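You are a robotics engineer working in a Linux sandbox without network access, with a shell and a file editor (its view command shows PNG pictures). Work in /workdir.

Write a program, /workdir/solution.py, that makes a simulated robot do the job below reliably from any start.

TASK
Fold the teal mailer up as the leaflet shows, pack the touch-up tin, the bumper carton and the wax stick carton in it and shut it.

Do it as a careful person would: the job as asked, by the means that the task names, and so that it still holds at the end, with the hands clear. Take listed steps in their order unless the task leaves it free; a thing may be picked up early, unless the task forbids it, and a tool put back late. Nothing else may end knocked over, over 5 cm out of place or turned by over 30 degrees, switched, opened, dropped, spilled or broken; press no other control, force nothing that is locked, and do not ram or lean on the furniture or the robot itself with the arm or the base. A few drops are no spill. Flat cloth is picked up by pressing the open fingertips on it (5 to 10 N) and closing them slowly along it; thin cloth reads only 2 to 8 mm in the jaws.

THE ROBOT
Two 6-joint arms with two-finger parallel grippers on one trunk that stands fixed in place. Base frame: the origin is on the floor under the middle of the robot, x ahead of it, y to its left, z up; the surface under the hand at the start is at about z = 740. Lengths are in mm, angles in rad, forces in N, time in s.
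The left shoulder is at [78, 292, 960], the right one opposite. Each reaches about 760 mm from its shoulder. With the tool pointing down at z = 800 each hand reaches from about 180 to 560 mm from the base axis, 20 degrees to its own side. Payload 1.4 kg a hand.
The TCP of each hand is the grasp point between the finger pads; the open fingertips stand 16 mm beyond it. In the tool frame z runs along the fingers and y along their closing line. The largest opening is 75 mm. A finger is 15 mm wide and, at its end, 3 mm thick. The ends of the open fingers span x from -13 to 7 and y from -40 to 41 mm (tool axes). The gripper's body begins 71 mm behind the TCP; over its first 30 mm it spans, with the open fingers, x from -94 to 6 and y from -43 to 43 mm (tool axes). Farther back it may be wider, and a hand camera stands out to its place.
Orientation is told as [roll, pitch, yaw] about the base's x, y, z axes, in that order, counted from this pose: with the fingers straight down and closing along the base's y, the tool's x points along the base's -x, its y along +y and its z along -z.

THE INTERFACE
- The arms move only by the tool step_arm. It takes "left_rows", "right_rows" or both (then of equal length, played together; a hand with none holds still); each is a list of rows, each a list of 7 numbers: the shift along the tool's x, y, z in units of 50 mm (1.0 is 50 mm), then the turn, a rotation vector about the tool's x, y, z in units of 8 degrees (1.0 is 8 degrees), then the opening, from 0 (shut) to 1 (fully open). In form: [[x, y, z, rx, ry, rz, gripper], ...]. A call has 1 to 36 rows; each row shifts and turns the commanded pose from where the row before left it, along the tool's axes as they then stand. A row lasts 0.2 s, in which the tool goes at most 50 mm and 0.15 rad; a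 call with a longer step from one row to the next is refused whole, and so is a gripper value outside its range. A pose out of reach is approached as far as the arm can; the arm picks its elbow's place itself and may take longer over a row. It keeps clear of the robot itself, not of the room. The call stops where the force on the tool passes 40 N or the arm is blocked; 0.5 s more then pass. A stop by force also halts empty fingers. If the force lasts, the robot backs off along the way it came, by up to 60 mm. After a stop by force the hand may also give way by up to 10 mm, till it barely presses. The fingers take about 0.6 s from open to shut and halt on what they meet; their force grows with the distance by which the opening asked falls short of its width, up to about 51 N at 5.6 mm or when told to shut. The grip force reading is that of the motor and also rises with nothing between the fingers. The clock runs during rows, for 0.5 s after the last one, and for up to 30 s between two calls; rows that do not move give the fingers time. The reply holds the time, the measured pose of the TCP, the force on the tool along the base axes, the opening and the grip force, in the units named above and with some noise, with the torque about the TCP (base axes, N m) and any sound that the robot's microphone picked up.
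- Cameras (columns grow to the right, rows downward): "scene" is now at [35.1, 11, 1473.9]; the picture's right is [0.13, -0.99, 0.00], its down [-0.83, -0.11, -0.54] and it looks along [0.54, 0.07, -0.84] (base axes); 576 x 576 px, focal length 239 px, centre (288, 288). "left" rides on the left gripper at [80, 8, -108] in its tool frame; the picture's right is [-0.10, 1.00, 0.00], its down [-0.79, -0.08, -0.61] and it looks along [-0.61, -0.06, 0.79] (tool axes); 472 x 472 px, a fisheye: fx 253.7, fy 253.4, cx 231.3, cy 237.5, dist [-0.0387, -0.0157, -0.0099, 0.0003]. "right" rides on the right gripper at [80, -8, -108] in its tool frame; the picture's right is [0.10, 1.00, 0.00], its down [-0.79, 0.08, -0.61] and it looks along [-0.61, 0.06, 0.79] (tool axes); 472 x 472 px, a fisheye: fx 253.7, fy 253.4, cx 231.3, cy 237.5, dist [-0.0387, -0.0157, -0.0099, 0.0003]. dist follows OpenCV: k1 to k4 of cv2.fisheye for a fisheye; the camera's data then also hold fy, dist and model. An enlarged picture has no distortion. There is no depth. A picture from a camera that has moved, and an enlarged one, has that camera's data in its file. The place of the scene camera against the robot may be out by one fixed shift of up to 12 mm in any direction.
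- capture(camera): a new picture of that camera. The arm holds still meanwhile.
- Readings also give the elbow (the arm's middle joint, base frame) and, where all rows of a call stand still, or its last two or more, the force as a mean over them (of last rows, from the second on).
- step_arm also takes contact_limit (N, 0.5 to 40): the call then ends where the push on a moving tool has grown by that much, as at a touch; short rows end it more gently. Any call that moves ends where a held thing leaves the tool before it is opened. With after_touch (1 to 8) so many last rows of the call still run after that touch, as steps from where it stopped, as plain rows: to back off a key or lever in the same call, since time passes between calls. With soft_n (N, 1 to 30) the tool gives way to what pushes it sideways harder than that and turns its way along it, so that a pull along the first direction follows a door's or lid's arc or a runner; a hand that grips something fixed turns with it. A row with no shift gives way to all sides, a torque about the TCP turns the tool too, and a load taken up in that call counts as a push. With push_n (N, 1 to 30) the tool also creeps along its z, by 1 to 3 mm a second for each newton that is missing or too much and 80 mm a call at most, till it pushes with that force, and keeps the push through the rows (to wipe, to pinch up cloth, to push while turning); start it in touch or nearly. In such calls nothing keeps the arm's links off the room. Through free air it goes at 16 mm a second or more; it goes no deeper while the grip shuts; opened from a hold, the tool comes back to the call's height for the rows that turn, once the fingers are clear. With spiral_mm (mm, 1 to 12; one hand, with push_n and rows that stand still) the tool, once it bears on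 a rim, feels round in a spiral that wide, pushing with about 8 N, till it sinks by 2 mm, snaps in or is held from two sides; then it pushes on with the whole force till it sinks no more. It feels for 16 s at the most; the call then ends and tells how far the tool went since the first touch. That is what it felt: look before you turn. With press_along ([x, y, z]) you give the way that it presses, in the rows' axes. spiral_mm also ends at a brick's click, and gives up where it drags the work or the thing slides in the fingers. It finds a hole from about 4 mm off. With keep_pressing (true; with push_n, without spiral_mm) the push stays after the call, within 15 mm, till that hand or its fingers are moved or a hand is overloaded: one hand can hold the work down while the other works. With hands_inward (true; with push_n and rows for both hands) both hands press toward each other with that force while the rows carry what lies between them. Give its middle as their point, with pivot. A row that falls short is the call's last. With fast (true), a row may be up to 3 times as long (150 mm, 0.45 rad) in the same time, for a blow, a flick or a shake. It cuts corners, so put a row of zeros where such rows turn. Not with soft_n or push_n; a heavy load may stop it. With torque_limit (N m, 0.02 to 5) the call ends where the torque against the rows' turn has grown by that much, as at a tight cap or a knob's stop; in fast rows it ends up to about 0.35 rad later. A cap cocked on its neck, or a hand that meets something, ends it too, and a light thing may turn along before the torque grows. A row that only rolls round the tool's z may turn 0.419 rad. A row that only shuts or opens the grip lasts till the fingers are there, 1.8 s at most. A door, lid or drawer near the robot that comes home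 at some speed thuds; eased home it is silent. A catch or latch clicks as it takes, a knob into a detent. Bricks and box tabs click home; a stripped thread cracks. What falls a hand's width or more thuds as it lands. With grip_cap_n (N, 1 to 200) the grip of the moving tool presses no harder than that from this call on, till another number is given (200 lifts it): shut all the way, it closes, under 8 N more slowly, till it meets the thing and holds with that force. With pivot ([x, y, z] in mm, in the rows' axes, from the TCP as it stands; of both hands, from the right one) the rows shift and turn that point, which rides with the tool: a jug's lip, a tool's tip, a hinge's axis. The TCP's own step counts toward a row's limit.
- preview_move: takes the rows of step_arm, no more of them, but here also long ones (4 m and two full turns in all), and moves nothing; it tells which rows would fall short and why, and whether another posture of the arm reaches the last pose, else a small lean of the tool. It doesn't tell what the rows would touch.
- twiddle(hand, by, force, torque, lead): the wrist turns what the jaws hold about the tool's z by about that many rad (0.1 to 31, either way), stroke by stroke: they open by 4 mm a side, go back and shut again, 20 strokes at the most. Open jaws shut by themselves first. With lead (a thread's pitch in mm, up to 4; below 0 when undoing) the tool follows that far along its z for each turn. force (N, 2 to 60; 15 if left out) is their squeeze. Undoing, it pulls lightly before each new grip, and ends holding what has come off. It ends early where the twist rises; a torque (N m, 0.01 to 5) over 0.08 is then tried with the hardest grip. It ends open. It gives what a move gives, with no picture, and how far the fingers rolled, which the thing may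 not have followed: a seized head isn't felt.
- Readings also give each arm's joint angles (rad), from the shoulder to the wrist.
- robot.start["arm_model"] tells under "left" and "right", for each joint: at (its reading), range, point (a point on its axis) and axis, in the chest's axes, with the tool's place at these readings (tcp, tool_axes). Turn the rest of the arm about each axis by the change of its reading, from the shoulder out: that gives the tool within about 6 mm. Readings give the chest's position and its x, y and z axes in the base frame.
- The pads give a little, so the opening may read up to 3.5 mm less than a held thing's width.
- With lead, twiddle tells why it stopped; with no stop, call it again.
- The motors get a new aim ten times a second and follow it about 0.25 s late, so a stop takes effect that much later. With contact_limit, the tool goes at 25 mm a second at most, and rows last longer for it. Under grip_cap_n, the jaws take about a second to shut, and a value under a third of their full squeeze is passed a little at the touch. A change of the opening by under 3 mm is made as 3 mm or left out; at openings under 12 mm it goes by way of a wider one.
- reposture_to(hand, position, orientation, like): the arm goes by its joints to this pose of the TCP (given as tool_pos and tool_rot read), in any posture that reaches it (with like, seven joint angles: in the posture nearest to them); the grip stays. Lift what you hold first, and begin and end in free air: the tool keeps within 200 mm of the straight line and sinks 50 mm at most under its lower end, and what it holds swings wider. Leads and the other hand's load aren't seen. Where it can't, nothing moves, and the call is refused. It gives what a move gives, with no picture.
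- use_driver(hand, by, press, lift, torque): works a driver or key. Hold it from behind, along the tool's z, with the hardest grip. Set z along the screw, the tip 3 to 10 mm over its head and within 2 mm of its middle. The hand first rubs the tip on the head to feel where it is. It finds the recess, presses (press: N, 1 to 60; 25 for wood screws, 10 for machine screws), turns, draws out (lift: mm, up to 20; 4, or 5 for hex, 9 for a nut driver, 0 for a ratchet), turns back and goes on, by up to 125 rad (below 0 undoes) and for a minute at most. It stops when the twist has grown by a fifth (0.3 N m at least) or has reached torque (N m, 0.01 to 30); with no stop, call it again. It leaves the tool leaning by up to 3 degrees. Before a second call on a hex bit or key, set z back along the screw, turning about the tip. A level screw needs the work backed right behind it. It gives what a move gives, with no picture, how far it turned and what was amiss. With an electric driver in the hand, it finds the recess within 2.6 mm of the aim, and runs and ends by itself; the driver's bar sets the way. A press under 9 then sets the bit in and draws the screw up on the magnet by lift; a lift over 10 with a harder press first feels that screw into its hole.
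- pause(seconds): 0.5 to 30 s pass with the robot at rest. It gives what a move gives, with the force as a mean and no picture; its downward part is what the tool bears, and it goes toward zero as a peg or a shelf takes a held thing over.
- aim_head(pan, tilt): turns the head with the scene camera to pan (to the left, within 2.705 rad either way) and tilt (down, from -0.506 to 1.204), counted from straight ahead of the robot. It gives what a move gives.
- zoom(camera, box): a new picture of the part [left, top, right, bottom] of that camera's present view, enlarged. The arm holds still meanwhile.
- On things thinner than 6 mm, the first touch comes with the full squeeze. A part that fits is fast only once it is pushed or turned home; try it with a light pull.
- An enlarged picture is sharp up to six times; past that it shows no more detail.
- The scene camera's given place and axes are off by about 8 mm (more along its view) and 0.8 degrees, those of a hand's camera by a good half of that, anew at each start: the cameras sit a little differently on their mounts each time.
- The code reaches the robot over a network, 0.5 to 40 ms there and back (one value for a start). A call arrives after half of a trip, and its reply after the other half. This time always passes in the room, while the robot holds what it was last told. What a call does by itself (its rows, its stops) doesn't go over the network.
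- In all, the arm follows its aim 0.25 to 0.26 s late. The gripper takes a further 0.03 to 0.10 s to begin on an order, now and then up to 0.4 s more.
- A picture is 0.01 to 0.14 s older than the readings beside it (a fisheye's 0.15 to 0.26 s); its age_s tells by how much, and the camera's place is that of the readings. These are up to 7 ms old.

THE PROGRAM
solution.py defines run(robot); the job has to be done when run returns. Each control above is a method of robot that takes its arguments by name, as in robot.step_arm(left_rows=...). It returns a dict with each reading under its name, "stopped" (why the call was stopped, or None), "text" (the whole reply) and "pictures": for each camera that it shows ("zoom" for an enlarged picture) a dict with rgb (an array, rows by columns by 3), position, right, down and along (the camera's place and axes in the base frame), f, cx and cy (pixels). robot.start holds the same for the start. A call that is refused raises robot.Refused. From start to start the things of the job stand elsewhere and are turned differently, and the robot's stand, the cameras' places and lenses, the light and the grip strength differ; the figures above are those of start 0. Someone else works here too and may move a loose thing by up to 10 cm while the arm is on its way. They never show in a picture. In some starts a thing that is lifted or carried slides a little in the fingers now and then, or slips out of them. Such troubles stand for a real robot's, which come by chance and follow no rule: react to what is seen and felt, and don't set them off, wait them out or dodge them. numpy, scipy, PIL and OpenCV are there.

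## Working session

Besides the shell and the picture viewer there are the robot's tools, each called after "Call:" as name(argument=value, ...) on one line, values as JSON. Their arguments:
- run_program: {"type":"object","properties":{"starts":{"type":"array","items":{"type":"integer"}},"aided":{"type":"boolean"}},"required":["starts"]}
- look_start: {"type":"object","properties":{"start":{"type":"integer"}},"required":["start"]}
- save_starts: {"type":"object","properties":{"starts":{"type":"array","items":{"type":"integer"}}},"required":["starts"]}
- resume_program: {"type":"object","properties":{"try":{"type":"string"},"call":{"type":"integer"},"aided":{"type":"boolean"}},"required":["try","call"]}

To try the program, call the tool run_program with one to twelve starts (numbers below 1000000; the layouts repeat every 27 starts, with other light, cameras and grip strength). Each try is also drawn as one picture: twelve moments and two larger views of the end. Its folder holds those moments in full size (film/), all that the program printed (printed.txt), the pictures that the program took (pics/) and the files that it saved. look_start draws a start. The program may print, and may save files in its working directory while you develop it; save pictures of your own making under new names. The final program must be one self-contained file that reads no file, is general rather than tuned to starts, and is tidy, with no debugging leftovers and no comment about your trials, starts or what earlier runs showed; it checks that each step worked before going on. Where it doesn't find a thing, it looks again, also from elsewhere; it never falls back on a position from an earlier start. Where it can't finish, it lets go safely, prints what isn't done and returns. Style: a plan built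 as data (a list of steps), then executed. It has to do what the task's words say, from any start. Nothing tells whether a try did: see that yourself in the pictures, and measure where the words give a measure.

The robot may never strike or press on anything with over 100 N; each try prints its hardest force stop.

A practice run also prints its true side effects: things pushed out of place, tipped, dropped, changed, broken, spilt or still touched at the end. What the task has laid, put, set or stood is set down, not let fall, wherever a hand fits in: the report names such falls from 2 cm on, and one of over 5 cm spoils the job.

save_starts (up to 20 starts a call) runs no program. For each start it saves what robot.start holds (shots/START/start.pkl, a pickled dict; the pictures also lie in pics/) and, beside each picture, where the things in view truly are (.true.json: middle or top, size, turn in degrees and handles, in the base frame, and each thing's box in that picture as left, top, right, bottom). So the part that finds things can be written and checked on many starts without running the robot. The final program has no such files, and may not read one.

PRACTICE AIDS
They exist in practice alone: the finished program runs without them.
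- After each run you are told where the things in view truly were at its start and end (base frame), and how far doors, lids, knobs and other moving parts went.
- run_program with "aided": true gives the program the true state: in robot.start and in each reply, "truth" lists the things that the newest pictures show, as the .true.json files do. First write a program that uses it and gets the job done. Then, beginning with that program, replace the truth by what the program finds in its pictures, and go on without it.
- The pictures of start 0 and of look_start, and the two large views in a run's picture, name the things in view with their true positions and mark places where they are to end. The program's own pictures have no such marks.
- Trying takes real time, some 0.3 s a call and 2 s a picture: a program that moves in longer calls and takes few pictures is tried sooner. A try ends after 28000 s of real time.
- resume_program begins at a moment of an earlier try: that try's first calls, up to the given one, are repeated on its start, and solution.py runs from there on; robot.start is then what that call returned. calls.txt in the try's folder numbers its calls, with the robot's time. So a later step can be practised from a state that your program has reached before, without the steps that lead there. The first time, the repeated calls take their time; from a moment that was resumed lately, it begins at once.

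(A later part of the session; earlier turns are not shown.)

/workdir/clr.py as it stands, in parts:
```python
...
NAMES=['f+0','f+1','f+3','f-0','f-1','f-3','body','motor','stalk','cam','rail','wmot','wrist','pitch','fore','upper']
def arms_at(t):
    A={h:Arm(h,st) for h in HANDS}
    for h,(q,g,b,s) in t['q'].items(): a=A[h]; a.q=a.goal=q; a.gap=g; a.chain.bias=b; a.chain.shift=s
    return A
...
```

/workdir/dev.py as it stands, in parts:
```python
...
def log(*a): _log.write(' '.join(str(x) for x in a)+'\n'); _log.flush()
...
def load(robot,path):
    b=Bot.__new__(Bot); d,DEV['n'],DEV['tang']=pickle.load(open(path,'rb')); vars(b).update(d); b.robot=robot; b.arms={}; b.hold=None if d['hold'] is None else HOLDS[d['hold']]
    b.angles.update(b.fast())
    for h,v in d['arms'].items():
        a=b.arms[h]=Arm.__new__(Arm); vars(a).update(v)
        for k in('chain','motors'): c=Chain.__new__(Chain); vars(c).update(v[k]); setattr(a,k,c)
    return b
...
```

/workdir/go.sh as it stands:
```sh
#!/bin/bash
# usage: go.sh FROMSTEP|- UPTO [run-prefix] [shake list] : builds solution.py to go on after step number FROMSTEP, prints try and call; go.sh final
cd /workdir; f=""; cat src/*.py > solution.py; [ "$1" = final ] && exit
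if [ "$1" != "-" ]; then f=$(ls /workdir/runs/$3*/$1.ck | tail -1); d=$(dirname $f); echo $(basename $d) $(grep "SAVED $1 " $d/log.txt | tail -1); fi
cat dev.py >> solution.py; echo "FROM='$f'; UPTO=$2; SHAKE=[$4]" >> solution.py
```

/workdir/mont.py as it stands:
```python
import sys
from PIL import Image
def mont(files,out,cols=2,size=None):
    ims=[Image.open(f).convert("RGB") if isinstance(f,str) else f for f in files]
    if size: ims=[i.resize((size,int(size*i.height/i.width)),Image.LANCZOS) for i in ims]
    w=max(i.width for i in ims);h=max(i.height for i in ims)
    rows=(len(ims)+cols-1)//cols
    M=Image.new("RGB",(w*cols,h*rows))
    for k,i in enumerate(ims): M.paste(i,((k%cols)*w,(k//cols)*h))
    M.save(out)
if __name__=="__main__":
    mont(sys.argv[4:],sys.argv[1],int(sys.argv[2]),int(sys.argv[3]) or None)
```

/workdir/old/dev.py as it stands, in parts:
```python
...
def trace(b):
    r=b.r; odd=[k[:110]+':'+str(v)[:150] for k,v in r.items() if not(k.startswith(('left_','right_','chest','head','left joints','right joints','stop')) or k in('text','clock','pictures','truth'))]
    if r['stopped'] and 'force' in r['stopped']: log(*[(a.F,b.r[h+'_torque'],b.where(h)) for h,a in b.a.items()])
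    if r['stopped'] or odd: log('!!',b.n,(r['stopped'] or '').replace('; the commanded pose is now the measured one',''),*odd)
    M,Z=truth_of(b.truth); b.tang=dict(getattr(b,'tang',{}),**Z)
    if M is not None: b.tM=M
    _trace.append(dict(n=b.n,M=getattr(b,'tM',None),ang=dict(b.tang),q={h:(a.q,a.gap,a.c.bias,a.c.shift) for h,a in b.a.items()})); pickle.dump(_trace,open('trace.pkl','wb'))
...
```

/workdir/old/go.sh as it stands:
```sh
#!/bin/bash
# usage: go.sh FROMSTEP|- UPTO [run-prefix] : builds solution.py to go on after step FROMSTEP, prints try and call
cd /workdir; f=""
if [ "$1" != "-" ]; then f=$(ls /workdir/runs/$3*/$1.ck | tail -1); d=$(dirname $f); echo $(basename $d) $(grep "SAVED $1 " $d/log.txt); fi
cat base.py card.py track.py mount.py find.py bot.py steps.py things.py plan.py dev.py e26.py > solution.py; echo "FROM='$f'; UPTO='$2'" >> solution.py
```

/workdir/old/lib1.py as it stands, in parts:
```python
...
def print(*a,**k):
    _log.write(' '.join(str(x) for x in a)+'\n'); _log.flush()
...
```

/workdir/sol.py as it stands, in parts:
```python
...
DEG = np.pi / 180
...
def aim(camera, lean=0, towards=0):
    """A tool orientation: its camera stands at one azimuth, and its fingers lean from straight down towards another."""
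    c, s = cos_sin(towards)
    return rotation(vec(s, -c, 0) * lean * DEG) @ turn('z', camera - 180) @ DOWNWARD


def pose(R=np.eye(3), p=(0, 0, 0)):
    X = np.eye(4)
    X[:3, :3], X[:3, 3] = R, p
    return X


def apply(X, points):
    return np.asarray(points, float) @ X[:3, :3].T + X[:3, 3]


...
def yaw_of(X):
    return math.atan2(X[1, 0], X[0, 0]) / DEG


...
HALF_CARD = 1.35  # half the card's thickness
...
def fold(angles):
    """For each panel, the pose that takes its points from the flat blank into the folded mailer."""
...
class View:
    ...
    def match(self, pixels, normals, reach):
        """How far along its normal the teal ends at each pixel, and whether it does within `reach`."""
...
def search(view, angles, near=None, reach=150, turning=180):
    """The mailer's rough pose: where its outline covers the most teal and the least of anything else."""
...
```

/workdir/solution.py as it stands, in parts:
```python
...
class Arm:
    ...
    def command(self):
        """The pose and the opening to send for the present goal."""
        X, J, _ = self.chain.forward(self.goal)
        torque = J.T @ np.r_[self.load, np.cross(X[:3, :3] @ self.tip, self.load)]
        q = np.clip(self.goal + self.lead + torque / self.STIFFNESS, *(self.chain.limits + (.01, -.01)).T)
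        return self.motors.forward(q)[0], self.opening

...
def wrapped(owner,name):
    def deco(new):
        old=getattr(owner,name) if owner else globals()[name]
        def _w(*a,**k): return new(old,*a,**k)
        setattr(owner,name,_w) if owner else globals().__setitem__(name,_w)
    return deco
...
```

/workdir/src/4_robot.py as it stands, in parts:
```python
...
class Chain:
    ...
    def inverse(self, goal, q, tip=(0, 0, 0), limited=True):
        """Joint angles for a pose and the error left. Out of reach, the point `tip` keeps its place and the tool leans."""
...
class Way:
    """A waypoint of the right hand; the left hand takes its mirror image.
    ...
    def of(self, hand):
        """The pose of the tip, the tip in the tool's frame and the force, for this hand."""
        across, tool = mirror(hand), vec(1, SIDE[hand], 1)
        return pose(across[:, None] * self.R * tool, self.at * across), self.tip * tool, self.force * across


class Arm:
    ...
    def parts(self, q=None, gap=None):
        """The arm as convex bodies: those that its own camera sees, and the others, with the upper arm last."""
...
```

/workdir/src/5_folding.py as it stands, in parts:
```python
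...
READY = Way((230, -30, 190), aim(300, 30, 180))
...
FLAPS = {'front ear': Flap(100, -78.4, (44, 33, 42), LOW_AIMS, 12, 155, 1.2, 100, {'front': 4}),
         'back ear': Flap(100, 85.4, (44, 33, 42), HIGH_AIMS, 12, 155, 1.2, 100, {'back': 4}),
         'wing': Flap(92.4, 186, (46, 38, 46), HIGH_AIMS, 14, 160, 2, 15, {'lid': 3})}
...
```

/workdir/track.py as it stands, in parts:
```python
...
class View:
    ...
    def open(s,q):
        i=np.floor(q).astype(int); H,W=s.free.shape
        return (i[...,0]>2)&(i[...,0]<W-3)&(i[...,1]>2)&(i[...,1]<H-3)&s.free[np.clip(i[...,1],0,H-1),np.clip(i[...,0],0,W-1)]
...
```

```bash
cd /workdir && awk '/^== 24 /{p=1} /^== 27 /{p=0} p' runs/122_start78/log.txt | cut -c1-210
```

```text
== 24 fold the left wing in
[601] change_hold:6  | l [228,-30,189] e[-2,0,-1] g63 | r [231,-29,186] e[1,1,-4] g54
[602] take:1  | r [152,-72,165] e[2,-2,-5] g51
[603] see r take:2 318 0.87  [-0.8 -1.5  1.1]
[607] take:3  | r [50,68,202] e[0,6,6] g14
[608] take:4 bum[432,-12,753]7 m[424,-1]-83 tou[423,50,754]60 tuck=1 wax[425,-63,753]-173 | r [50,67,202] e[0,5,6] g2
[609] take:7 wax[425,-63,752]-173 | r [50,67,201] e[0,5,5] g2
[610] fold_flap:12 rt=81 wax[425,-63,753]-173 | l [183,77,158] e[-2,-2,-1] g0
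[611] see l fold_flap:13 233 0.78  [-0.8 -1.4  1.8]
[612] fold_flap:15 wax[425,-63,752]-173 | l [139,74,128] e[0,-3,-3] g0
[613] fold_flap:18 bum[430,-14,753]9 lw=47 m[421,-3]-82 tou[419,48,754]62 wax[424,-65,753]-171 | l [123,27,131] e[-1,-4,-1] g0
[614] fold_flap:18 bum[430,-14,753]8 front=89 lw=96 m[422,-3]-82 tou[420,48,754]61 wax[424,-65,752]-171 | l [90,18,133] e[-4,-2,1] g0
[615] fold_flap:18 bum[431,-14,753]8 lw=168 m[423,-3]-83 tou[421,48,754]61 wax[425,-64,753]-172 | l [51,44,136] e[0,5,4] g0
[617] fold_flap:21 bum[432,-14,753]8 lw=97 tou[422,48,754]61 | l [135,-26,175] e[0,3,4] g0
[618] see l fold_flap:23 313 0.72  [ 1.3  0.2 -0.1]
SAVED 24 618
== 25 fold the right wing in
[619] change_hold:3 ri=99 | l [228,-22,190] e[-2,8,0] g0
[620] release:1 wax[425,-64,752]-172 | r [119,83,278] e[-1,21,-2] g40
[621] change_hold:6  | l [230,-30,190] e[0,0,0] g0
[622] take:1  | l [150,-70,171] e[0,0,1] g50
[623] see l take:2 333 0.87  [ 1.2  0.4 -0.2]
[627] take:3  | l [50,60,196] e[0,0,0] g14
[628] take:4 bum[432,-13,753]7 m[424,-3]-83 | l [49,61,198] e[-1,2,2] g2
[629] take:7 wax[425,-64,753]-172 | l [50,61,197] e[0,2,1] g2
[630] fold_flap:12 bum[432,-13,753]8 | r [188,125,141] e[4,47,-19] g0
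[631] see r fold_flap:13 10 0.05 REJECTED [0. 0. 0.]
[632] see r fold_flap:13 33 0.13 REJECTED [0. 0. 0.]
TROUBLE 25 the mailer is not as expected
RECOVER
[633] withdraw:8 bum[433,-13,753]8 tou[423,48,754]61 wax[426,-64,753]-172 | r [276,588,198] e[10,32,-2] g0
[634] withdraw:6 bum[432,-13,753]8 wax[426,-64,752]-172 | l [53,476,191] e[-1,3,-6] g18
[635] withdraw:8  | l [125,468,283] e[0,3,2] g18
[636] let_go:14  | l [428,208,212] e[-2,-2,2] g18
[638] let_go:14  | r [427,205,211] e[-3,-5,1] g0
[640] survey:2  | l [428,208,212] e[-2,-2,2] g18 | r [430,210,212] e[0,0,2] g0
[643] locate_mailer:9  | l [196,345,177] e[-2,-3,-3] g75 | r [199,348,178] e[-3,-1,-2] g75
[645] see l locate_mailer:15 202 0.82  [-1.   2.6  0.3] lw:92/97
[645] see r locate_mailer:15 169 0.92  [-1.6 -2.4  0.3] lw:113/97
rescan lw:113>113/97
[647] see l locate_mailer:15 194 0.83  [-0.7  0.5 -0.1] lw:113/97
[647] see r locate_mailer:15 165 0.91  [-0.9 -0.3  0.1] lw:113/97
[649] inbox tin (1300, array([-73, -28]), array([-30,  26]))
[649] inbox wax (1597, array([ 46, -28]), array([74, 33]))
[649] inbox bum (3120, array([-11, -28]), array([33, 41]))
[650] change_hold:6  | l [232,-28,187] e[2,2,-3] g75 | r [233,-28,188] e[3,2,-2] g75
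recovered lw:113/97
== 25 fold the right wing in
[651] change_hold:6  | l [230,-29,187] e[0,1,-3] g75 | r [230,-30,191] e[0,0,1] g75
[652] take:1  | l [150,-70,169] e[0,0,-1] g50
[653] see l take:2 316 0.84  [-0.1 -3.6 -0.3] lw:113/97
[656] take:3  | l [49,61,196] e[-1,1,0] g14
[657] take:4  | l [50,61,196] e[0,0,0] g2
[658] take:7 wax[426,-64,753]-172 | l [50,61,194] e[0,1,-1] g2
[659] fold_flap:12  | r [188,122,144] e[4,43,-16] g0
[660] see r fold_flap:13 6 0.03 REJECTED [0. 0. 0.] lw:113/97
[661] see r fold_flap:13 40 0.16 REJECTED [0. 0. 0.] lw:113/97
TROUBLE 25 the mailer is not as expected
RECOVER
!! 662 stopped in row 14 (right hand): FORCE (the readings are from after the stop)
[662] withdraw:8 bum[433,-13,753]8 | r [260,583,173] e[0,0,0] g0
[663] withdraw:6 wax[426,-64,752]-172 | l [53,472,196] e[0,0,0] g18
[664] withdraw:8  | l [125,467,276] e[1,1,-4] g18
[665] let_go:14  | l [429,207,211] e[-1,-3,1] g18
[667] let_go:14  | r [431,214,210] e[1,4,0] g0
[669] survey:2  | l [429,208,211] e[-1,-2,1] g18 | r [429,212,209] e[-1,2,-1] g0
[672] locate_mailer:9  | l [196,348,180] e[-2,-1,0] g75 | r [199,348,181] e[-3,-1,1] g75
[674] see l locate_mailer:15 190 0.84  [-0.4  2.7 -0.2] lw:113/97
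[674] see r locate_mailer:15 169 0.92  [-0.3 -2.7 -0.1] lw:112/97
rescan lw:112>112/97
[676] see l locate_mailer:15 187 0.82  [-0.5  0.8  0. ] lw:112/97
[676] see r locate_mailer:15 168 0.91  [-0.7 -0.1  0.2] lw:109/97
[678] inbox tin (1551, array([-73, -17]), array([-30,  27]))
[678] inbox wax (1622, array([ 47, -28]), array([74, 33]))
[678] inbox bum (3148, array([-11, -28]), array([33, 41]))
[679] change_hold:6  | l [233,-29,188] e[3,1,-2] g75 | r [234,-27,189] e[4,3,-1] g75
recovered lw:109/97
== 25 fold the right wing in
[680] change_hold:6  | l [230,-30,189] e[0,0,-1] g75 | r [231,-29,191] e[1,1,1] g75
[681] take:1  | l [152,-71,168] e[2,-1,-2] g50
[682] see l take:2 322 0.86  [ 0.8 -2.4 -0.2] lw:109/97
[686] take:3  | l [51,61,196] e[1,-1,1] g14
[687] take:4 tuck=-0 | l [51,61,196] e[1,-1,1] g2
[688] take:7 wax[426,-64,753]-172 | l [52,62,195] e[2,0,-1] g2
[689] fold_flap:12  | r [185,104,148] e[0,25,-12] g0
[690] see r fold_flap:13 76 0.28 REJECTED [0. 0. 0.] lw:109/97
[691] see r fold_flap:13 136 0.52  [  0.5 -15.9  -3.1] rw:1/-3 lw:109/97
[692] fold_flap:15  | r [136,99,118] e[-2,21,-12] g0
[693] fold_flap:18 bum[433,-14,753]8 | r [115,22,132] e[-8,-10,0] g0
[694] fold_flap:18 bum[433,-13,753]8 rw=-0 | r [82,19,135] e[-13,-2,3] g0
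[695] fold_flap:18 bum[433,-14,753]8 tuck=1 | r [47,40,135] e[-4,0,3] g0
[697] fold_flap:21 m[425,-3]-82 wax[427,-65,753]-172 | r [136,-31,171] e[0,-2,0] g0
[698] see r fold_flap:23 259 0.62  [-0.7 11.8  1.1] rw:92/-0 lw:109/97
SAVED 25 698
== 26 bend the tuck flap
[699] bend_tuck:6 bum[431,-13,753]7 lid=6 m[423,-2]-83 tou[422,49,754]60 tuck=13 wax[424,-64,753]-173 | l [50,37,195] e[0,-13,0] g2
[700] bend_tuck:6 bum[431,-13,755]6t2 m[422,-2]-84t2 tou[422,49,756]59t2 tuck=37 wax[422,-63,755]-174t2 | l [50,38,192] e[0,-7,0] g2
[701] bend_tuck:6 bum[432,-13,756]7t4 lid=5 m[423,-2]-84t4 tou[423,49,757]60t4 tuck=62 wax[424,-64,757]-173t4 | l [49,39,186] e[-1,-2,-1] g2
[702] bend_tuck:6 bum[432,-13,755]7t3 lid=4 m[423,-2]-84t3 tou[423,49,756]60t3 tuck=82 wax[425,-64,755]-173t3 | l [50,36,180] e[0,-4,-2] g2
[703] straddle:3 bum[432,-13,754]7t2 m[424,-2]-84t2 tou[424,49,755]60t2 wax[425,-63,754]-173t2 | r [-4,9,230] e[-4,0,3] g65
[704] see r straddle:4 86 0.77  [ 1.2  1.2 -0.6] rw:92/-0 back:89/90 lid:1/3 tuck:83/82 lw:109/97
[707] straddle:6 bum[432,-13,754]7t1 lid=2 m[424,-2]-84t1 tou[424,49,755]60t1 wax[425,-63,754]-173t1 | r [1,15,192] e[1,4,2] g60
[708] straddle:7 wax[425,-63,753]-173t1 | r [1,13,186] e[1,2,-1] g57
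[709] straddle:8  | r [2,13,186] e[2,3,2] g57
[710] bend_tuck:10 bum[432,-13,753]6 m[424,-2]-84 tou[424,49,754]60 tuck=87 wax[425,-63,753]-173 | l [52,38,180] e[2,-4,-1] g28
[712] bend_tuck:12 bum[433,-13,753]6 wax[425,-63,752]-173 | l [231,-29,189] e[1,1,-1] g28
SAVED 26 712
```

```bash
cd /workdir && cat near.py | head -60; cat clr.py | head -60; cat src/*.py > sol.py; ls runs/122_start78 | head -20; ls runs/122_start78/film; grep -n "^630\b\|^ *630" runs/122_start78/calls.txt | cut -c1-300
```

```text
import sys; sys.path.insert(0,'/workdir')
from clr import *
def near(spec,k=4):
    d,n=spec.split(':'); T=pickle.load(open(f'runs/{d}/trace.pkl','rb')); t=[t for t in T if t['n']<=int(n)][-1]; A=arms_at(t)
    P={nm:apply(t['M']@X,CORNERS[nm]) for nm,X in fold(t['ang']).items()}
    for h in HANDS: print(spec,h,sorted((round(dist(a,b)),NAMES[i],nm) for i,a in enumerate(sum(A[h].parts(),[])) for nm,b in P.items() if i>5)[:k])
for s in sys.argv[1:]: near(s)
import sys,pickle,numpy as np
from sol import *
from scipy.optimize import minimize, linprog, nnls
np.set_printoptions(precision=2,suppress=True,linewidth=170)
st=pickle.load(open('shots/0/start.pkl','rb'))
def dist(A,B):
    D=(A[:,None]-B[None]).reshape(-1,3); w,_=nnls(np.vstack([D.T,1e3*np.ones(len(D))]),np.r_[0,0,0,1e3]); return norm(w@D/w.sum())
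NAMES=['f+0','f+1','f+3','f-0','f-1','f-3','body','motor','stalk','cam','rail','wmot','wrist','pitch','fore','upper']
def arms_at(t):
    A={h:Arm(h,st) for h in HANDS}
    for h,(q,g,b,s) in t['q'].items(): a=A[h]; a.q=a.goal=q; a.gap=g; a.chain.bias=b; a.chain.shift=s
    return A
def clear(A,k=3):
    L,R=(sum(A[h].parts(),[]) for h in HANDS)
    return sorted((round(dist(a,b)),NAMES[i],NAMES[j]) for i,a in enumerate(L) for j,b in enumerate(R))[:k]
if __name__=='__main__':
  for spec in sys.argv[1:]:
    d,n=spec.split(':'); T=pickle.load(open(f'runs/{d}/trace.pkl','rb')); t=[t for t in T if t['n']<=int(n)][-1]; A=arms_at(t)
    print(spec,clear(A),'L',A['left'].q,'R',A['right'].q)
  print(A['right'].chain.limits.T)
0.ck
1.ck
10.ck
11.ck
12.ck
13.ck
14.ck
15.ck
16.ck
17.ck
18.ck
19.ck
2.ck
20.ck
21.ck
22.ck
23.ck
24.ck
25.ck
26.ck
00_0s.png
01_50s.png
02_99s.png
03_150s.png
04_236s.png
05_373s.png
06_593s.png
07_736s.png
08_893s.png
09_999s.png
10_1118s.png
11_1262s.png
630:630 1055.6 s step_arm
```

```bash
cd /workdir && python mont.py /tmp/m.png 4 400 runs/122_start78/v623.jpg runs/122_start78/v631.jpg runs/122_start78/v660.jpg runs/122_start78/v691.jpg runs/122_start78/v698.jpg runs/122_start78/v704.jpg runs/122_start78/v645.jpg runs/122_start78/v611.jpg
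```

```text
(no output)
```

View /tmp/m.png

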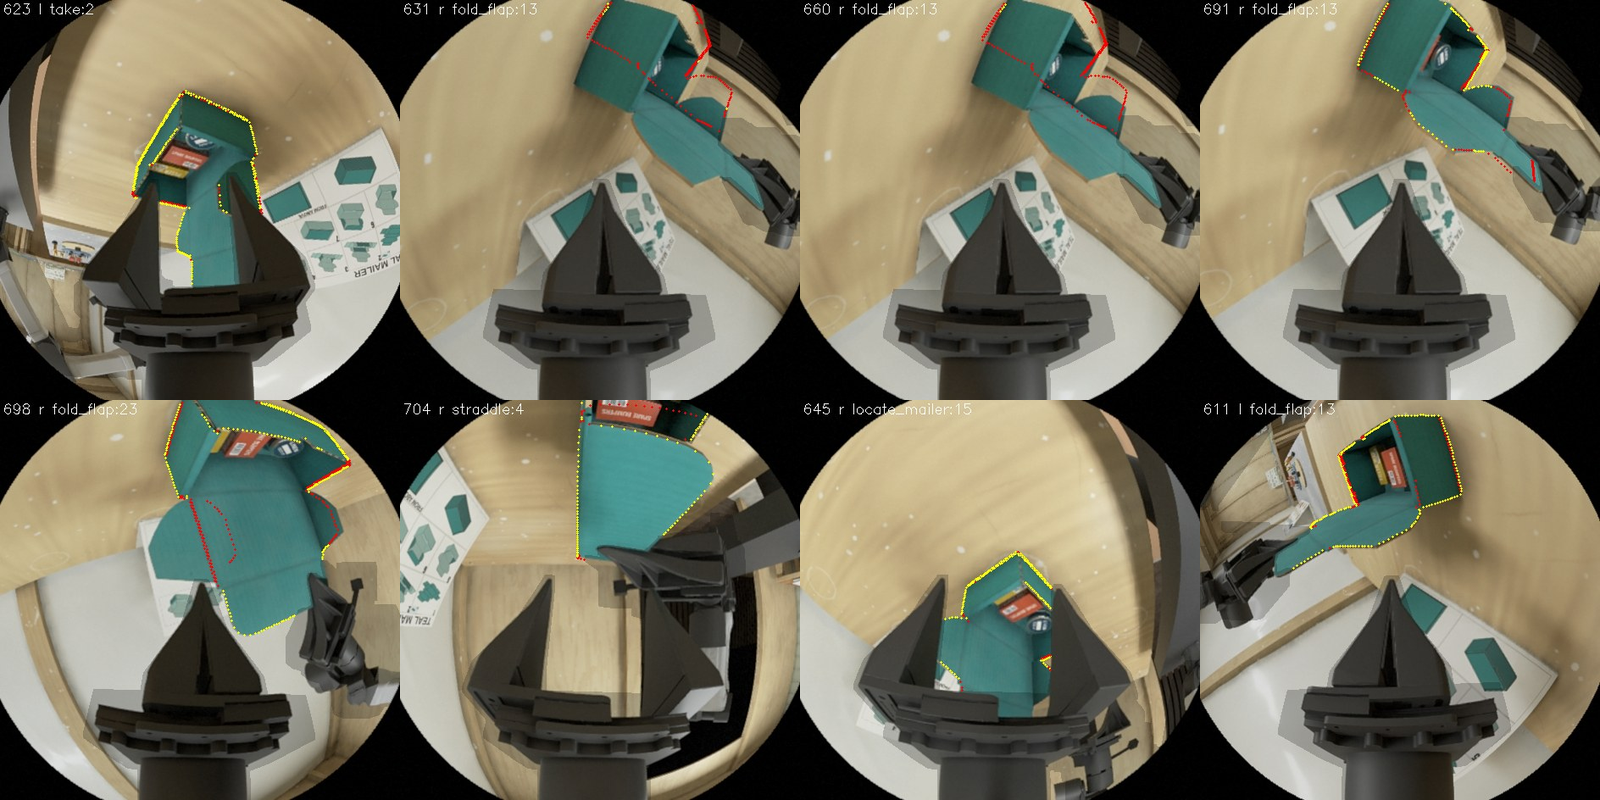

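View /workdir/runs/122_start78/film.png

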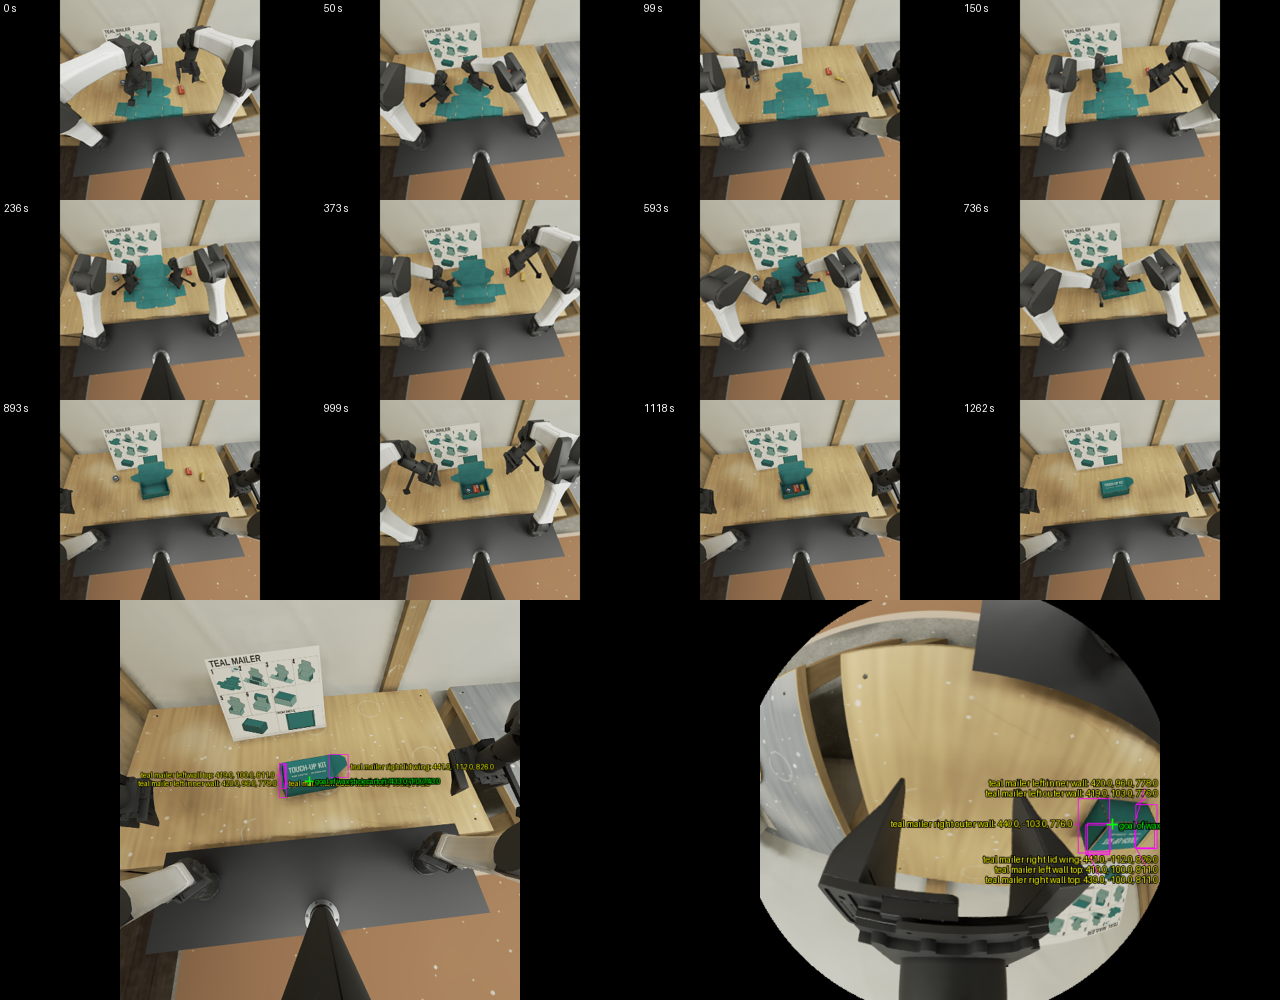

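```bash
cd /workdir && cat > /tmp/q.py <<'EOF'
import sys; sys.path.insert(0,'/workdir')
from clr import *
for spec in sys.argv[1:]:
    d,n=spec.split(':'); T=pickle.load(open(f'runs/{d}/trace.pkl','rb')); t=[t for t in T if t['n']<=int(n)][-1]; A=arms_at(t)
    a=A['right']; print(spec,'q',a.q/DEG,'bias',a.chain.bias/DEG)
    for nm,p in zip(NAMES,sum(a.parts(),[])): print('  ',nm,p.min(0).round(),p.max(0).round())
print(a.chain.limits.T/DEG)
EOF
python /tmp/q.py 122_start78:630 122_start78:662; python clr.py 122_start78:630; grep -n "^66[12] " runs/122_start78/calls.txt
```

```text
122_start78:630 q [ -1.45  68.57  30.51  70.81  31.72 -28.21] bias [-0.39  0.22  0.17  5.01  0.95  5.23]
   f+0 [ 554. -212.  879.] [ 592. -172.  925.]
   f+1 [ 546. -236.  903.] [ 617. -200.  963.]
   f+3 [ 545. -248.  918.] [ 635. -208.  979.]
   f-0 [ 558. -217.  877.] [ 597. -173.  918.]
   f-1 [ 556. -248.  895.] [ 628. -205.  946.]
   f-3 [ 555. -260.  900.] [ 646. -220.  961.]
   body [ 536. -284.  893.] [ 658. -206. 1005.]
   motor [ 563. -354.  931.] [ 627. -237. 1033.]
   stalk [ 481. -312.  908.] [ 577. -288.  974.]
   cam [ 462. -326.  893.] [ 503. -286.  931.]
   rail [ 610. -276.  952.] [ 650. -235.  998.]
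   wmot [ 497. -364.  961.] [ 563. -291. 1036.]
   wrist [ 544. -361.  979.] [ 638. -309. 1035.]
   pitch [ 555. -353. 1040.] [ 619. -285. 1102.]
   fore [ 333. -348. 1023.] [ 590. -281. 1100.]
   upper [  77. -345.  924.] [ 349. -268. 1084.]
122_start78:662 q [-11.05  64.85  29.67  72.26  30.97 -35.69] bias [-0.39  0.22  0.17  5.    0.95  5.23]
   f+0 [ 564. -296.  912.] [ 601. -258.  961.]
   f+1 [ 550. -320.  934.] [ 619. -287. 1002.]
   f+3 [ 547. -332.  949.] [ 636. -297. 1020.]
   f-0 [ 569. -302.  910.] [ 606. -260.  955.]
   f-1 [ 562. -334.  927.] [ 631. -292.  986.]
   f-3 [ 559. -345.  933.] [ 648. -311. 1004.]
   body [ 534. -370.  927.] [ 659. -295. 1045.]
   motor [ 545. -440.  969.] [ 623. -324. 1069.]
   stalk [ 482. -389.  928.] [ 570. -373. 1007.]
   cam [ 464. -403.  914.] [ 505. -362.  949.]
   rail [ 602. -365.  994.] [ 645. -325. 1041.]
   wmot [ 477. -443.  992.] [ 552. -362. 1071.]
   wrist [ 523. -453. 1013.] [ 623. -387. 1074.]
   pitch [ 530. -441. 1075.] [ 606. -364. 1139.]
   fore [ 316. -432. 1039.] [ 576. -324. 1136.]
   upper [  74. -387.  925.] [ 339. -271. 1100.]
[[-148.  -88.    2.  -88.    2. -118.]
 [ 173.  118.  175.   88.  178.  118.]]
122_start78:630 [(247, 'f+0', 'f+0'), (248, 'f-0', 'f+0'), (249, 'f+0', 'f-0')] L [ 0.37  0.58  1.25  0.94  0.94 -0.9 ] R [-0.03  1.2   0.53  1.24  0.55 -0.49]
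[[-2.58 -1.54  0.03 -1.54  0.03 -2.06]
 [ 3.02  2.06  3.05  1.54  3.11  2.06]]
661:661 1099.2 s capture
662:662 1102.9 s step_arm
```

```bash
cd /workdir && ls runs/122_start78/pics | sed -n '1,6p;/^6[2-4]/p'; cat > /tmp/q2.py <<'EOF'
import sys; sys.path.insert(0,'/workdir')
from clr import *
import json
from PIL import Image
d='runs/122_start78'
import glob
fs=sorted(glob.glob(d+'/pics/*scene.png')); print(fs[-6:])
EOF
python /tmp/q2.py
```

```text
000_left.json
000_left.png
000_right.json
000_right.png
000_scene.json
000_scene.png
625_right.json
625_right.png
631_scene.json
631_scene.png
632_zoom.json
632_zoom.png
636_right.json
636_right.png
638_right.json
638_right.png
645_right.json
645_right.png
['runs/122_start78/pics/631_scene.png', 'runs/122_start78/pics/651_scene.png', 'runs/122_start78/pics/694_scene.png', 'runs/122_start78/pics/701_scene.png', 'runs/122_start78/pics/723_scene.png', 'runs/122_start78/pics/730_scene.png']
```

View /workdir/runs/122_start78/film/10_1118s.png

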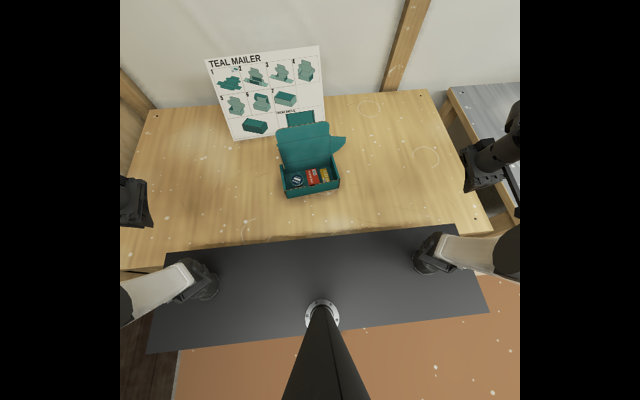

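```bash
cd /workdir && cat > /tmp/q3.py <<'EOF'
import sys; sys.path.insert(0,'/workdir')
from clr import *
d='runs/122_start78'
ck,n,tang=pickle.load(open(d+'/24.ck','rb'))
T=pickle.load(open(d+'/trace.pkl','rb'))
for t in T:
    if t['n'] in (607,609,620,621,630,633,659,662,689,692,693): print(t['n'],t['q']['right'][0]/DEG,t['q']['right'][2]/DEG,t['q']['right'][3])
t=[t for t in T if t['n']==630][0]; A=arms_at(t); a=A['right']
M=ck['mailer']; ang=ck['angles']; print(M[:3,3],yaw_of(M),ang['right wing'],ang['lid'],ang['back'])
flap=FLAPS['wing']
def way(angle,clear=0,back=0):
    X=fold({**ang,'right wing':angle})['right wing']
    R = aim(*[np.interp(angle, (0, 45, 90, 150), values) for values in zip(*flap.aims)])
    off = HALF_CARD + 4 + clear + np.interp(angle, (-45, 0), (8, 0))
    at = apply(X, (flap.crease + np.interp(angle, (0, 90, 140), flap.radii), flap.v, -off))
    return Way(at - back * R[:, 2], R, 0)
q=[t for t in T if t['n']==621][0]['q']['right'][0]
for w in (READY,way(ang['right wing'],14,130),way(ang['right wing'],14,55),way(0,12),way(30),way(50)):
    X,tip,_=w.of('right'); q,e=a.chain.inverse(M@X@pose(p=-tip),q,tip); print(w.at,q/DEG,e)
EOF
python /tmp/q3.py; cat runs/122_start78/pics/625_right.json | head -30
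```

```text
607 [ 22.63  42.26  53.98  65.65  50.19 -74.02] [-0.41  0.21  0.16  5.02  0.95  5.24] [ 9.66 -1.96 -3.68]
609 [ 22.62  42.44  53.85  66.03  50.11 -74.22] [-0.41  0.21  0.16  5.02  0.95  5.24] [ 9.66 -1.96 -3.68]
620 [ 13.95  40.4   40.11  78.99  49.02 -82.77] [-0.39  0.22  0.17  5.    0.95  5.23] [ 9.76 -2.08 -3.6 ]
621 [  0.51  29.26  78.08  71.94  59.54 -43.76] [-0.39  0.22  0.17  5.    0.95  5.23] [ 9.76 -2.08 -3.6 ]
630 [ -1.45  68.57  30.51  70.81  31.72 -28.21] [-0.39  0.22  0.17  5.01  0.95  5.23] [ 9.75 -2.07 -3.6 ]
633 [-12.6   61.77  29.75  71.76  30.84 -37.2 ] [-0.39  0.22  0.17  5.01  0.95  5.23] [ 9.75 -2.07 -3.6 ]
659 [ -1.6   67.84  31.4   71.29  31.79 -27.99] [-0.39  0.22  0.17  5.    0.95  5.23] [ 9.4  -1.55 -3.21]
662 [-11.05  64.85  29.67  72.26  30.97 -35.69] [-0.39  0.22  0.17  5.    0.95  5.23] [ 9.4  -1.55 -3.21]
689 [ -1.66  65.43  35.91  73.77  31.75 -28.22] [-0.39  0.22  0.16  5.    0.95  5.23] [ 9.09 -1.45 -3.12]
692 [  3.82  71.54  31.    69.28  30.81 -21.15] [-0.38  0.29  0.1   4.99  0.97  5.24] [ 5.2   0.19 -5.83]
693 [  7.25  22.99 117.06  -6.19  43.01   9.68] [-0.38  0.29  0.1   4.99  0.97  5.24] [ 5.2   0.19 -5.83]
[418.28  -1.12 740.  ] -83.0940091967954 -0.6004832533414586 -0.31898214764525645 89
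[230. -30. 190.] [  0.83  28.64  78.02  71.65  59.26 -42.68] 1.1971420106202106e-05
[248.44  79.03 199.25] [ -9.53  59.92  35.27  85.    32.46 -29.18] 11.171544870072283
[184.84  79.03 159.51] [ -1.75  67.34  31.31  85.    31.88 -27.73] 2.7801232270388043
[138.4   76.44 130.42] [  3.67  65.52  41.84  73.02  31.23 -22.05] 0.00011374509130494386
[132.6   42.07 131.22] [  3.83  32.12 101.8   14.52  35.23   0.09] 0.00951285694306911
[123.21  30.71 131.48] [  7.29  20.19 121.77 -10.52  46.01  10.72] 0.00767970952636314
{"position": [287.9, -41.5, 905.9], "right": [-0.2482, 0.9388, -0.239], "down": [0.27, 0.304, 0.9136], "along": [0.9304, 0.1621, -0.329], "f": 253.7, "cx": 231.3, "cy": 237.5, "fy": 253.4, "dist": [-0.0387, -0.0157, -0.0099, 0.0003], "model": "fisheye", "age_s": 0.247}
```

```bash
cd /workdir && cat > /tmp/q4.py <<'EOF'
import sys,glob,pickle,re; sys.path.insert(0,'/workdir')
import numpy as np
np.set_printoptions(precision=1,suppress=True,linewidth=170)
rows=[]
for d in sorted(glob.glob('runs/11[0-9]_*')+glob.glob('runs/12[0-9]_*')):
    try: T=pickle.load(open(d+'/trace.pkl','rb'))
    except Exception: continue
    L={}
    for l in open(d+'/log.txt'):
        m=re.match(r'\[(\d+)\] (\w+:\d+)',l)
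        if m and '|' in l: L[int(m[1])]=l
    for t in T:
        for h in ('left','right'):
            q,g,b,s=t['q'][h]; q=np.degrees(q); b=np.degrees(b)
            l=L.get(t['n'],''); m=re.search(r'\| %s \[.*?\] e\[(.*?)\]'%h[0],l)
            if m and abs(q[3])>69: rows.append((d[5:],t['n'],h[0],l.split()[1],q,b[3],np.array(m[1].split(','),float)))
print(len(rows))
from collections import defaultdict
G=defaultdict(list)
for r in rows: G[r[3],r[2]].append(r)
for k,v in sorted(G.items()):
    w=max(v,key=lambda r:abs(r[4][3])); e=max(v,key=lambda r:np.linalg.norm(r[6]))
    print(k,len(v),'maxq',w[4][2:],round(w[5],1),w[6],'| maxe',e[0],e[1],e[4][2:],round(e[5],1),e[6])
EOF
python /tmp/q4.py
```

```text
775
('bend_tuck:10', 'l') 35 maxq [153.4 -87.3  92.2 -85. ] 2.4 [ 0. -2. -2.] | maxe 121_start69 532 [153.1 -86.7  85.  -87. ] 1.2 [ 0. -1. 10.]
('bend_tuck:12', 'l') 8 maxq [ 86.3  73.1  57.3 -35. ] -0.8 [ 1. -2. -4.] | maxe 122_start77 507 [ 86.3  73.1  57.3 -35. ] -0.8 [ 1. -2. -4.]
('bend_tuck:6', 'l') 44 maxq [152.6 -86.8  84.8 -85.6] 1.2 [ 0. -3. -1.] | maxe 115_start47 649 [149.5 -76.6  95.7 -82.4] 2.2 [ -1.  -4. -11.]
('change_hold:3', 'l') 10 maxq [ 90.4  70.5  59.5 -29.6] -3.1 [-3.  5.  1.] | maxe 120_start67 338 [ 90.5  69.5  61.6 -27.7] -3.2 [ 1.  9. -1.]
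('change_hold:3', 'r') 23 maxq [ 79.8  77.   61.7 -33.1] -2.3 [2. 5. 0.] | maxe 121_start61 425 [ 92.3  69.1  60.5 -29.8] -3.9 [ 3. 11. -2.]
('change_hold:6', 'l') 79 maxq [ 77.3  76.9  57.2 -37.6] -0.8 [ 0. -1. -3.] | maxe 122_start77 396 [ 90.8  70.   58.3 -32.5] -0.7 [ 5.  0. -5.]
('change_hold:6', 'r') 132 maxq [ 79.4  78.4  61.5 -32.6] -2.3 [1. 1. 1.] | maxe 121_start61 144 [ 91.9  70.9  60.7 -31.5] -3.6 [6. 5. 2.]
('crease_back:15', 'r') 15 maxq [ 54.2  75.4  59.6 -14. ] -2.9 [-4. -2.  0.] | maxe 120_start66 178 [ 59.8  70.8  57.  -14.3] -1.2 [-5. -3.  3.]
('crease_back:17', 'r') 21 maxq [ 46.3  80.7  34.2 -16.1] -1.7 [ 2.  0. -2.] | maxe 120_start61 186 [ 59.5  74.4  33.8 -13.3] -3.4 [6. 1. 0.]
('drag:29', 'l') 1 maxq [ 45.8  69.8  90.6 -13.4] 2.2 [0. 2. 3.] | maxe 122_start74 42 [ 45.8  69.8  90.6 -13.4] 2.2 [0. 2. 3.]
('fold_flap:12', 'l') 26 maxq [ 42.9  84.3  31.7 -19.4] -0.2 [-7. -4. -1.] | maxe 117_start59 495 [ 42.9  84.3  31.7 -19.4] -0.2 [-7. -4. -1.]
('fold_flap:12', 'r') 34 maxq [ 40.2  86.6  31.9 -21.6] -0.4 [-4. -2.  2.] | maxe 122_start78 630 [ 30.5  70.8  31.7 -28.2] 5.0 [  4.  47. -19.]
('fold_flap:15', 'r') 2 maxq [ 31.   69.3  30.8 -21.2] 5.0 [ -2.  21. -12.] | maxe 122_start78 692 [ 31.   69.3  30.8 -21.2] 5.0 [ -2.  21. -12.]
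('glance:2', 'r') 3 maxq [78.9 70.  89.3 -0.3] 0.0 [0. 0. 2.] | maxe 121_start72 76 [80.4 69.5 88.8 -3.1] 0.5 [-1.  0.  4.]
('let_go:14', 'r') 1 maxq [123.5  70.2  88.9 -36.9] -3.7 [4. 0. 0.] | maxe 120_start61 615 [123.5  70.2  88.9 -36.9] -3.7 [4. 0. 0.]
('lift_edge:18', 'r') 30 maxq [27.8 84.9 78.5  6.2] -2.8 [-1.  4. -1.] | maxe 121_start62 184 [21.  80.5 83.  13.2] 1.8 [ 0. 11.  1.]
('lift_edge:20', 'r') 18 maxq [30.1 75.3 82.8 14.9] -1.0 [5. 2. 2.] | maxe 121_start70 84 [42.7 69.1 82.6 13.9] -2.7 [ 3. -3. -7.]
('lift_edge:24', 'r') 31 maxq [24.9 84.4 82.9 14.4] -2.8 [ 1. 12. 11.] | maxe 122_start75 94 [24.9 84.4 82.9 14.4] -2.8 [ 1. 12. 11.]
('lift_edge:29', 'r') 1 maxq [34.  69.9 82.6 16.2] -1.0 [ 2. -4.  2.] | maxe 117_start55 137 [34.  69.9 82.6 16.2] -1.0 [ 2. -4.  2.]
('lift_edge:31', 'r') 2 maxq [31.  70.9 81.5 17.4] -1.0 [-8. -4.  3.] | maxe 121_start68 79 [35.6 69.6 78.8 19.3] -1.8 [-8. -5.  3.]
('lift_edge:32', 'r') 2 maxq [30.7 71.2 81.6 17.3] -1.0 [-6. -4.  3.] | maxe 121_start68 80 [35.  70.  79.  19.3] -1.8 [-7. -4.  3.]
('lift_edge:35', 'r') 42 maxq [26.8 79.  83.5 18.5] -2.8 [ 1.  0. -1.] | maxe 120_start62 136 [28.4 72.7 80.9 15.1] 2.0 [-15.  -1.  11.]
('lift_edge:43', 'r') 11 maxq [35.4 73.2 80.6 17.8] -1.8 [5. 1. 4.] | maxe 117_start55 144 [31.1 73.1 83.  15.5] -1.0 [4. 8. 7.]
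('pick:3', 'r') 6 maxq [ 54.4  76.1  59.4 -86.8] -3.2 [0. 5. 1.] | maxe 120_start61 27 [ 54.4  76.1  59.4 -86.8] -3.2 [0. 5. 1.]
('put_aside:11', 'r') 4 maxq [84.3 74.9 89.3 -0.2] 0.0 [1. 3. 2.] | maxe 120_start65 63 [84.7 72.6 87.5  3.8] 3.2 [2. 1. 3.]
('put_in:30', 'l') 10 maxq [ 88.9  73.6  61.3 -30.2] -3.2 [ 3. -2. -1.] | maxe 122_start75 450 [ 89.2  69.4  61.  -27.2] 0.9 [5. 0. 0.]
('put_in:30', 'r') 32 maxq [ 83.   73.5  59.7 -33.5] -0.4 [4. 1. 3.] | maxe 122_start78 578 [ 82.8  69.2  58.9 -41.4] 5.0 [ 4. -1. -4.]
('release:1', 'r') 32 maxq [ 44.4  87.8  50.7 -74. ] -0.1 [ 0.  2. 10.] | maxe 122_start74 492 [ 44.9  79.5  50.1 -74.7] 4.6 [-4. 24.  4.]
('straddle:3', 'r') 1 maxq [ 46.3  69.7  44.4 -67.6] 5.1 [-4.  0.  3.] | maxe 122_start78 703 [ 46.3  69.7  44.4 -67.6] 5.1 [-4.  0.  3.]
('straddle:6', 'r') 5 maxq [ 51.   71.5  56.5 -55.8] -3.3 [ 1. -1.  1.] | maxe 122_start78 707 [ 43.9  71.   54.  -67.4] 5.1 [1. 4. 2.]
('straddle:7', 'r') 1 maxq [ 53.   70.2  56.6 -55.8] -3.3 [1. 0. 1.] | maxe 122_start75 540 [ 53.   70.2  56.6 -55.8] -3.3 [1. 0. 1.]
('straddle:8', 'r') 1 maxq [ 53.1  70.   56.8 -55.7] -3.3 [2. 1. 4.] | maxe 122_start75 541 [ 53.1  70.   56.8 -55.7] -3.3 [2. 1. 4.]
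('straighten:17', 'l') 25 maxq [ 34.7  82.6  33.3 -10.5] -0.2 [3. 2. 0.] | maxe 121_start70 296 [ 50.   70.2  35.3 -10.9] 2.9 [5. 4. 1.]
('straighten:20', 'l') 30 maxq [33.5 86.3 34.8 -9.4] 0.8 [ 7.  2. -1.] | maxe 121_start70 298 [ 42.1  80.9  36.6 -19.9] 2.9 [ 6.  5. -1.]
('straighten:9', 'l') 16 maxq [27.9 81.3 35.1 -6.2] -0.1 [-4.  2.  4.] | maxe 117_start52 275 [45.6 69.7 32.1 -3.7] 0.5 [-8. -6.  0.]
('survey:2', 'l') 1 maxq [120.8  69.4  91.1 -30.7] -3.2 [ 0. -1.  3.] | maxe 120_start67 424 [120.8  69.4  91.1 -30.7] -3.2 [ 0. -1.  3.]
('survey:2', 'r') 4 maxq [123.6  70.1  88.7 -36.9] -3.7 [2. 1. 0.] | maxe 121_start61 428 [121.8  69.3  89.6 -34.8] -3.9 [1. 1. 2.]
('take:3', 'l') 2 maxq [ 157.3  -85.    85.9 -115. ] 2.3 [-2. -1.  0.] | maxe 114_start47 635 [ 157.3  -85.    85.9 -115. ] 2.3 [-2. -1.  0.]
('take:3', 'r') 1 maxq [ 54.   70.2  51.4 -65.5] -0.4 [ 1. -1.  1.] | maxe 122_start80 502 [ 54.   70.2  51.4 -65.5] -0.4 [ 1. -1.  1.]
('take:4', 'l') 2 maxq [ 157.3  -85.7   85.6 -115.1] 2.3 [-3. -1.  2.] | maxe 114_start47 636 [ 157.3  -85.7   85.6 -115.1] 2.3 [-3. -1.  2.]
('take:4', 'r') 1 maxq [ 54.1  70.3  51.4 -65.6] -0.4 [ 2. -1.  2.] | maxe 122_start80 503 [ 54.1  70.3  51.4 -65.6] -0.4 [ 2. -1.  2.]
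('take:7', 'l') 1 maxq [155.  -78.3 100.2 -80.5] 2.2 [-1. -6. -6.] | maxe 115_start47 646 [155.  -78.3 100.2 -80.5] 2.2 [-1. -6. -6.]
('take:7', 'r') 1 maxq [ 54.2  70.4  51.5 -65.6] -0.4 [ 2. -2.  0.] | maxe 122_start80 504 [ 54.2  70.4  51.5 -65.6] -0.4 [ 2. -2.  0.]
('take_over:11', 'l') 1 maxq [ 84.1  69.1  60.6 -33. ] 2.4 [0. 0. 0.] | maxe 114_start47 694 [ 84.1  69.1  60.6 -33. ] 2.4 [0. 0. 0.]
('take_over:9', 'l') 6 maxq [149.8 -86.2  84.4 -90.1] 2.4 [ 0. -2.  2.] | maxe 113_start47 560 [152.1 -86.1  90.5 -88.8] 2.1 [ 1. -3.  2.]
('test:11', 'r') 3 maxq [ 38.8  76.1  63.1 -55.4] 4.4 [-4.  1.  2.] | maxe 110_start47 594 [ 25.1  70.8  54.9 -59.4] 4.4 [-36.  60.  12.]
('test:9', 'r') 1 maxq [ 48.1  69.4  56.9 -56.2] 4.4 [ 1.  6. -1.] | maxe 110_start47 592 [ 48.1  69.4  56.9 -56.2] 4.4 [ 1.  6. -1.]
('tuck_in:23', 'r') 1 maxq [ 53.9  69.4  56.7 -55.9] -3.3 [2. 3. 4.] | maxe 122_start75 546 [ 53.9  69.4  56.7 -55.9] -3.3 [2. 3. 4.]
('withdraw:6', 'l') 2 maxq [152.4 -84.4  87.2 -84.5] -3.2 [0. 0. 1.] | maxe 120_start61 609 [ 91.4  70.9  57.5 -30.7] -1.6 [ 0. -2.  0.]
('withdraw:8', 'l') 6 maxq [172.4 -86.2 112.7 -82.6] -3.2 [-2. -1. -2.] | maxe 122_start78 664 [ 53.3  80.   50.7 -61.9] -0.4 [ 1.  1. -4.]
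('withdraw:8', 'r') 8 maxq [ 77.5  85.4  60.4 -41.8] 4.4 [ 1. -1.  3.] | maxe 122_start78 633 [ 29.7  71.8  30.8 -37.2] 5.0 [10. 32. -2.]
```

```bash
cd /workdir && ./go.sh 24 25 122_start78 && cat >> solution.py <<'EOF'
@wrapped(Bot,'take')
def _(old,b,r):
    old(b,r)
    if DEV['n'] in (620,630):
        a=b.arms['right']; log('RAW',r['text'][:1500]); log('q',a.q/DEG,'goal',a.goal/DEG,'lead',a.lead/DEG,'cmd',a.motors.inverse(a.command()[0],a.goal,limited=False)[0]/DEG)
EOF
```

```text
122_start78 SAVED 24 618
```

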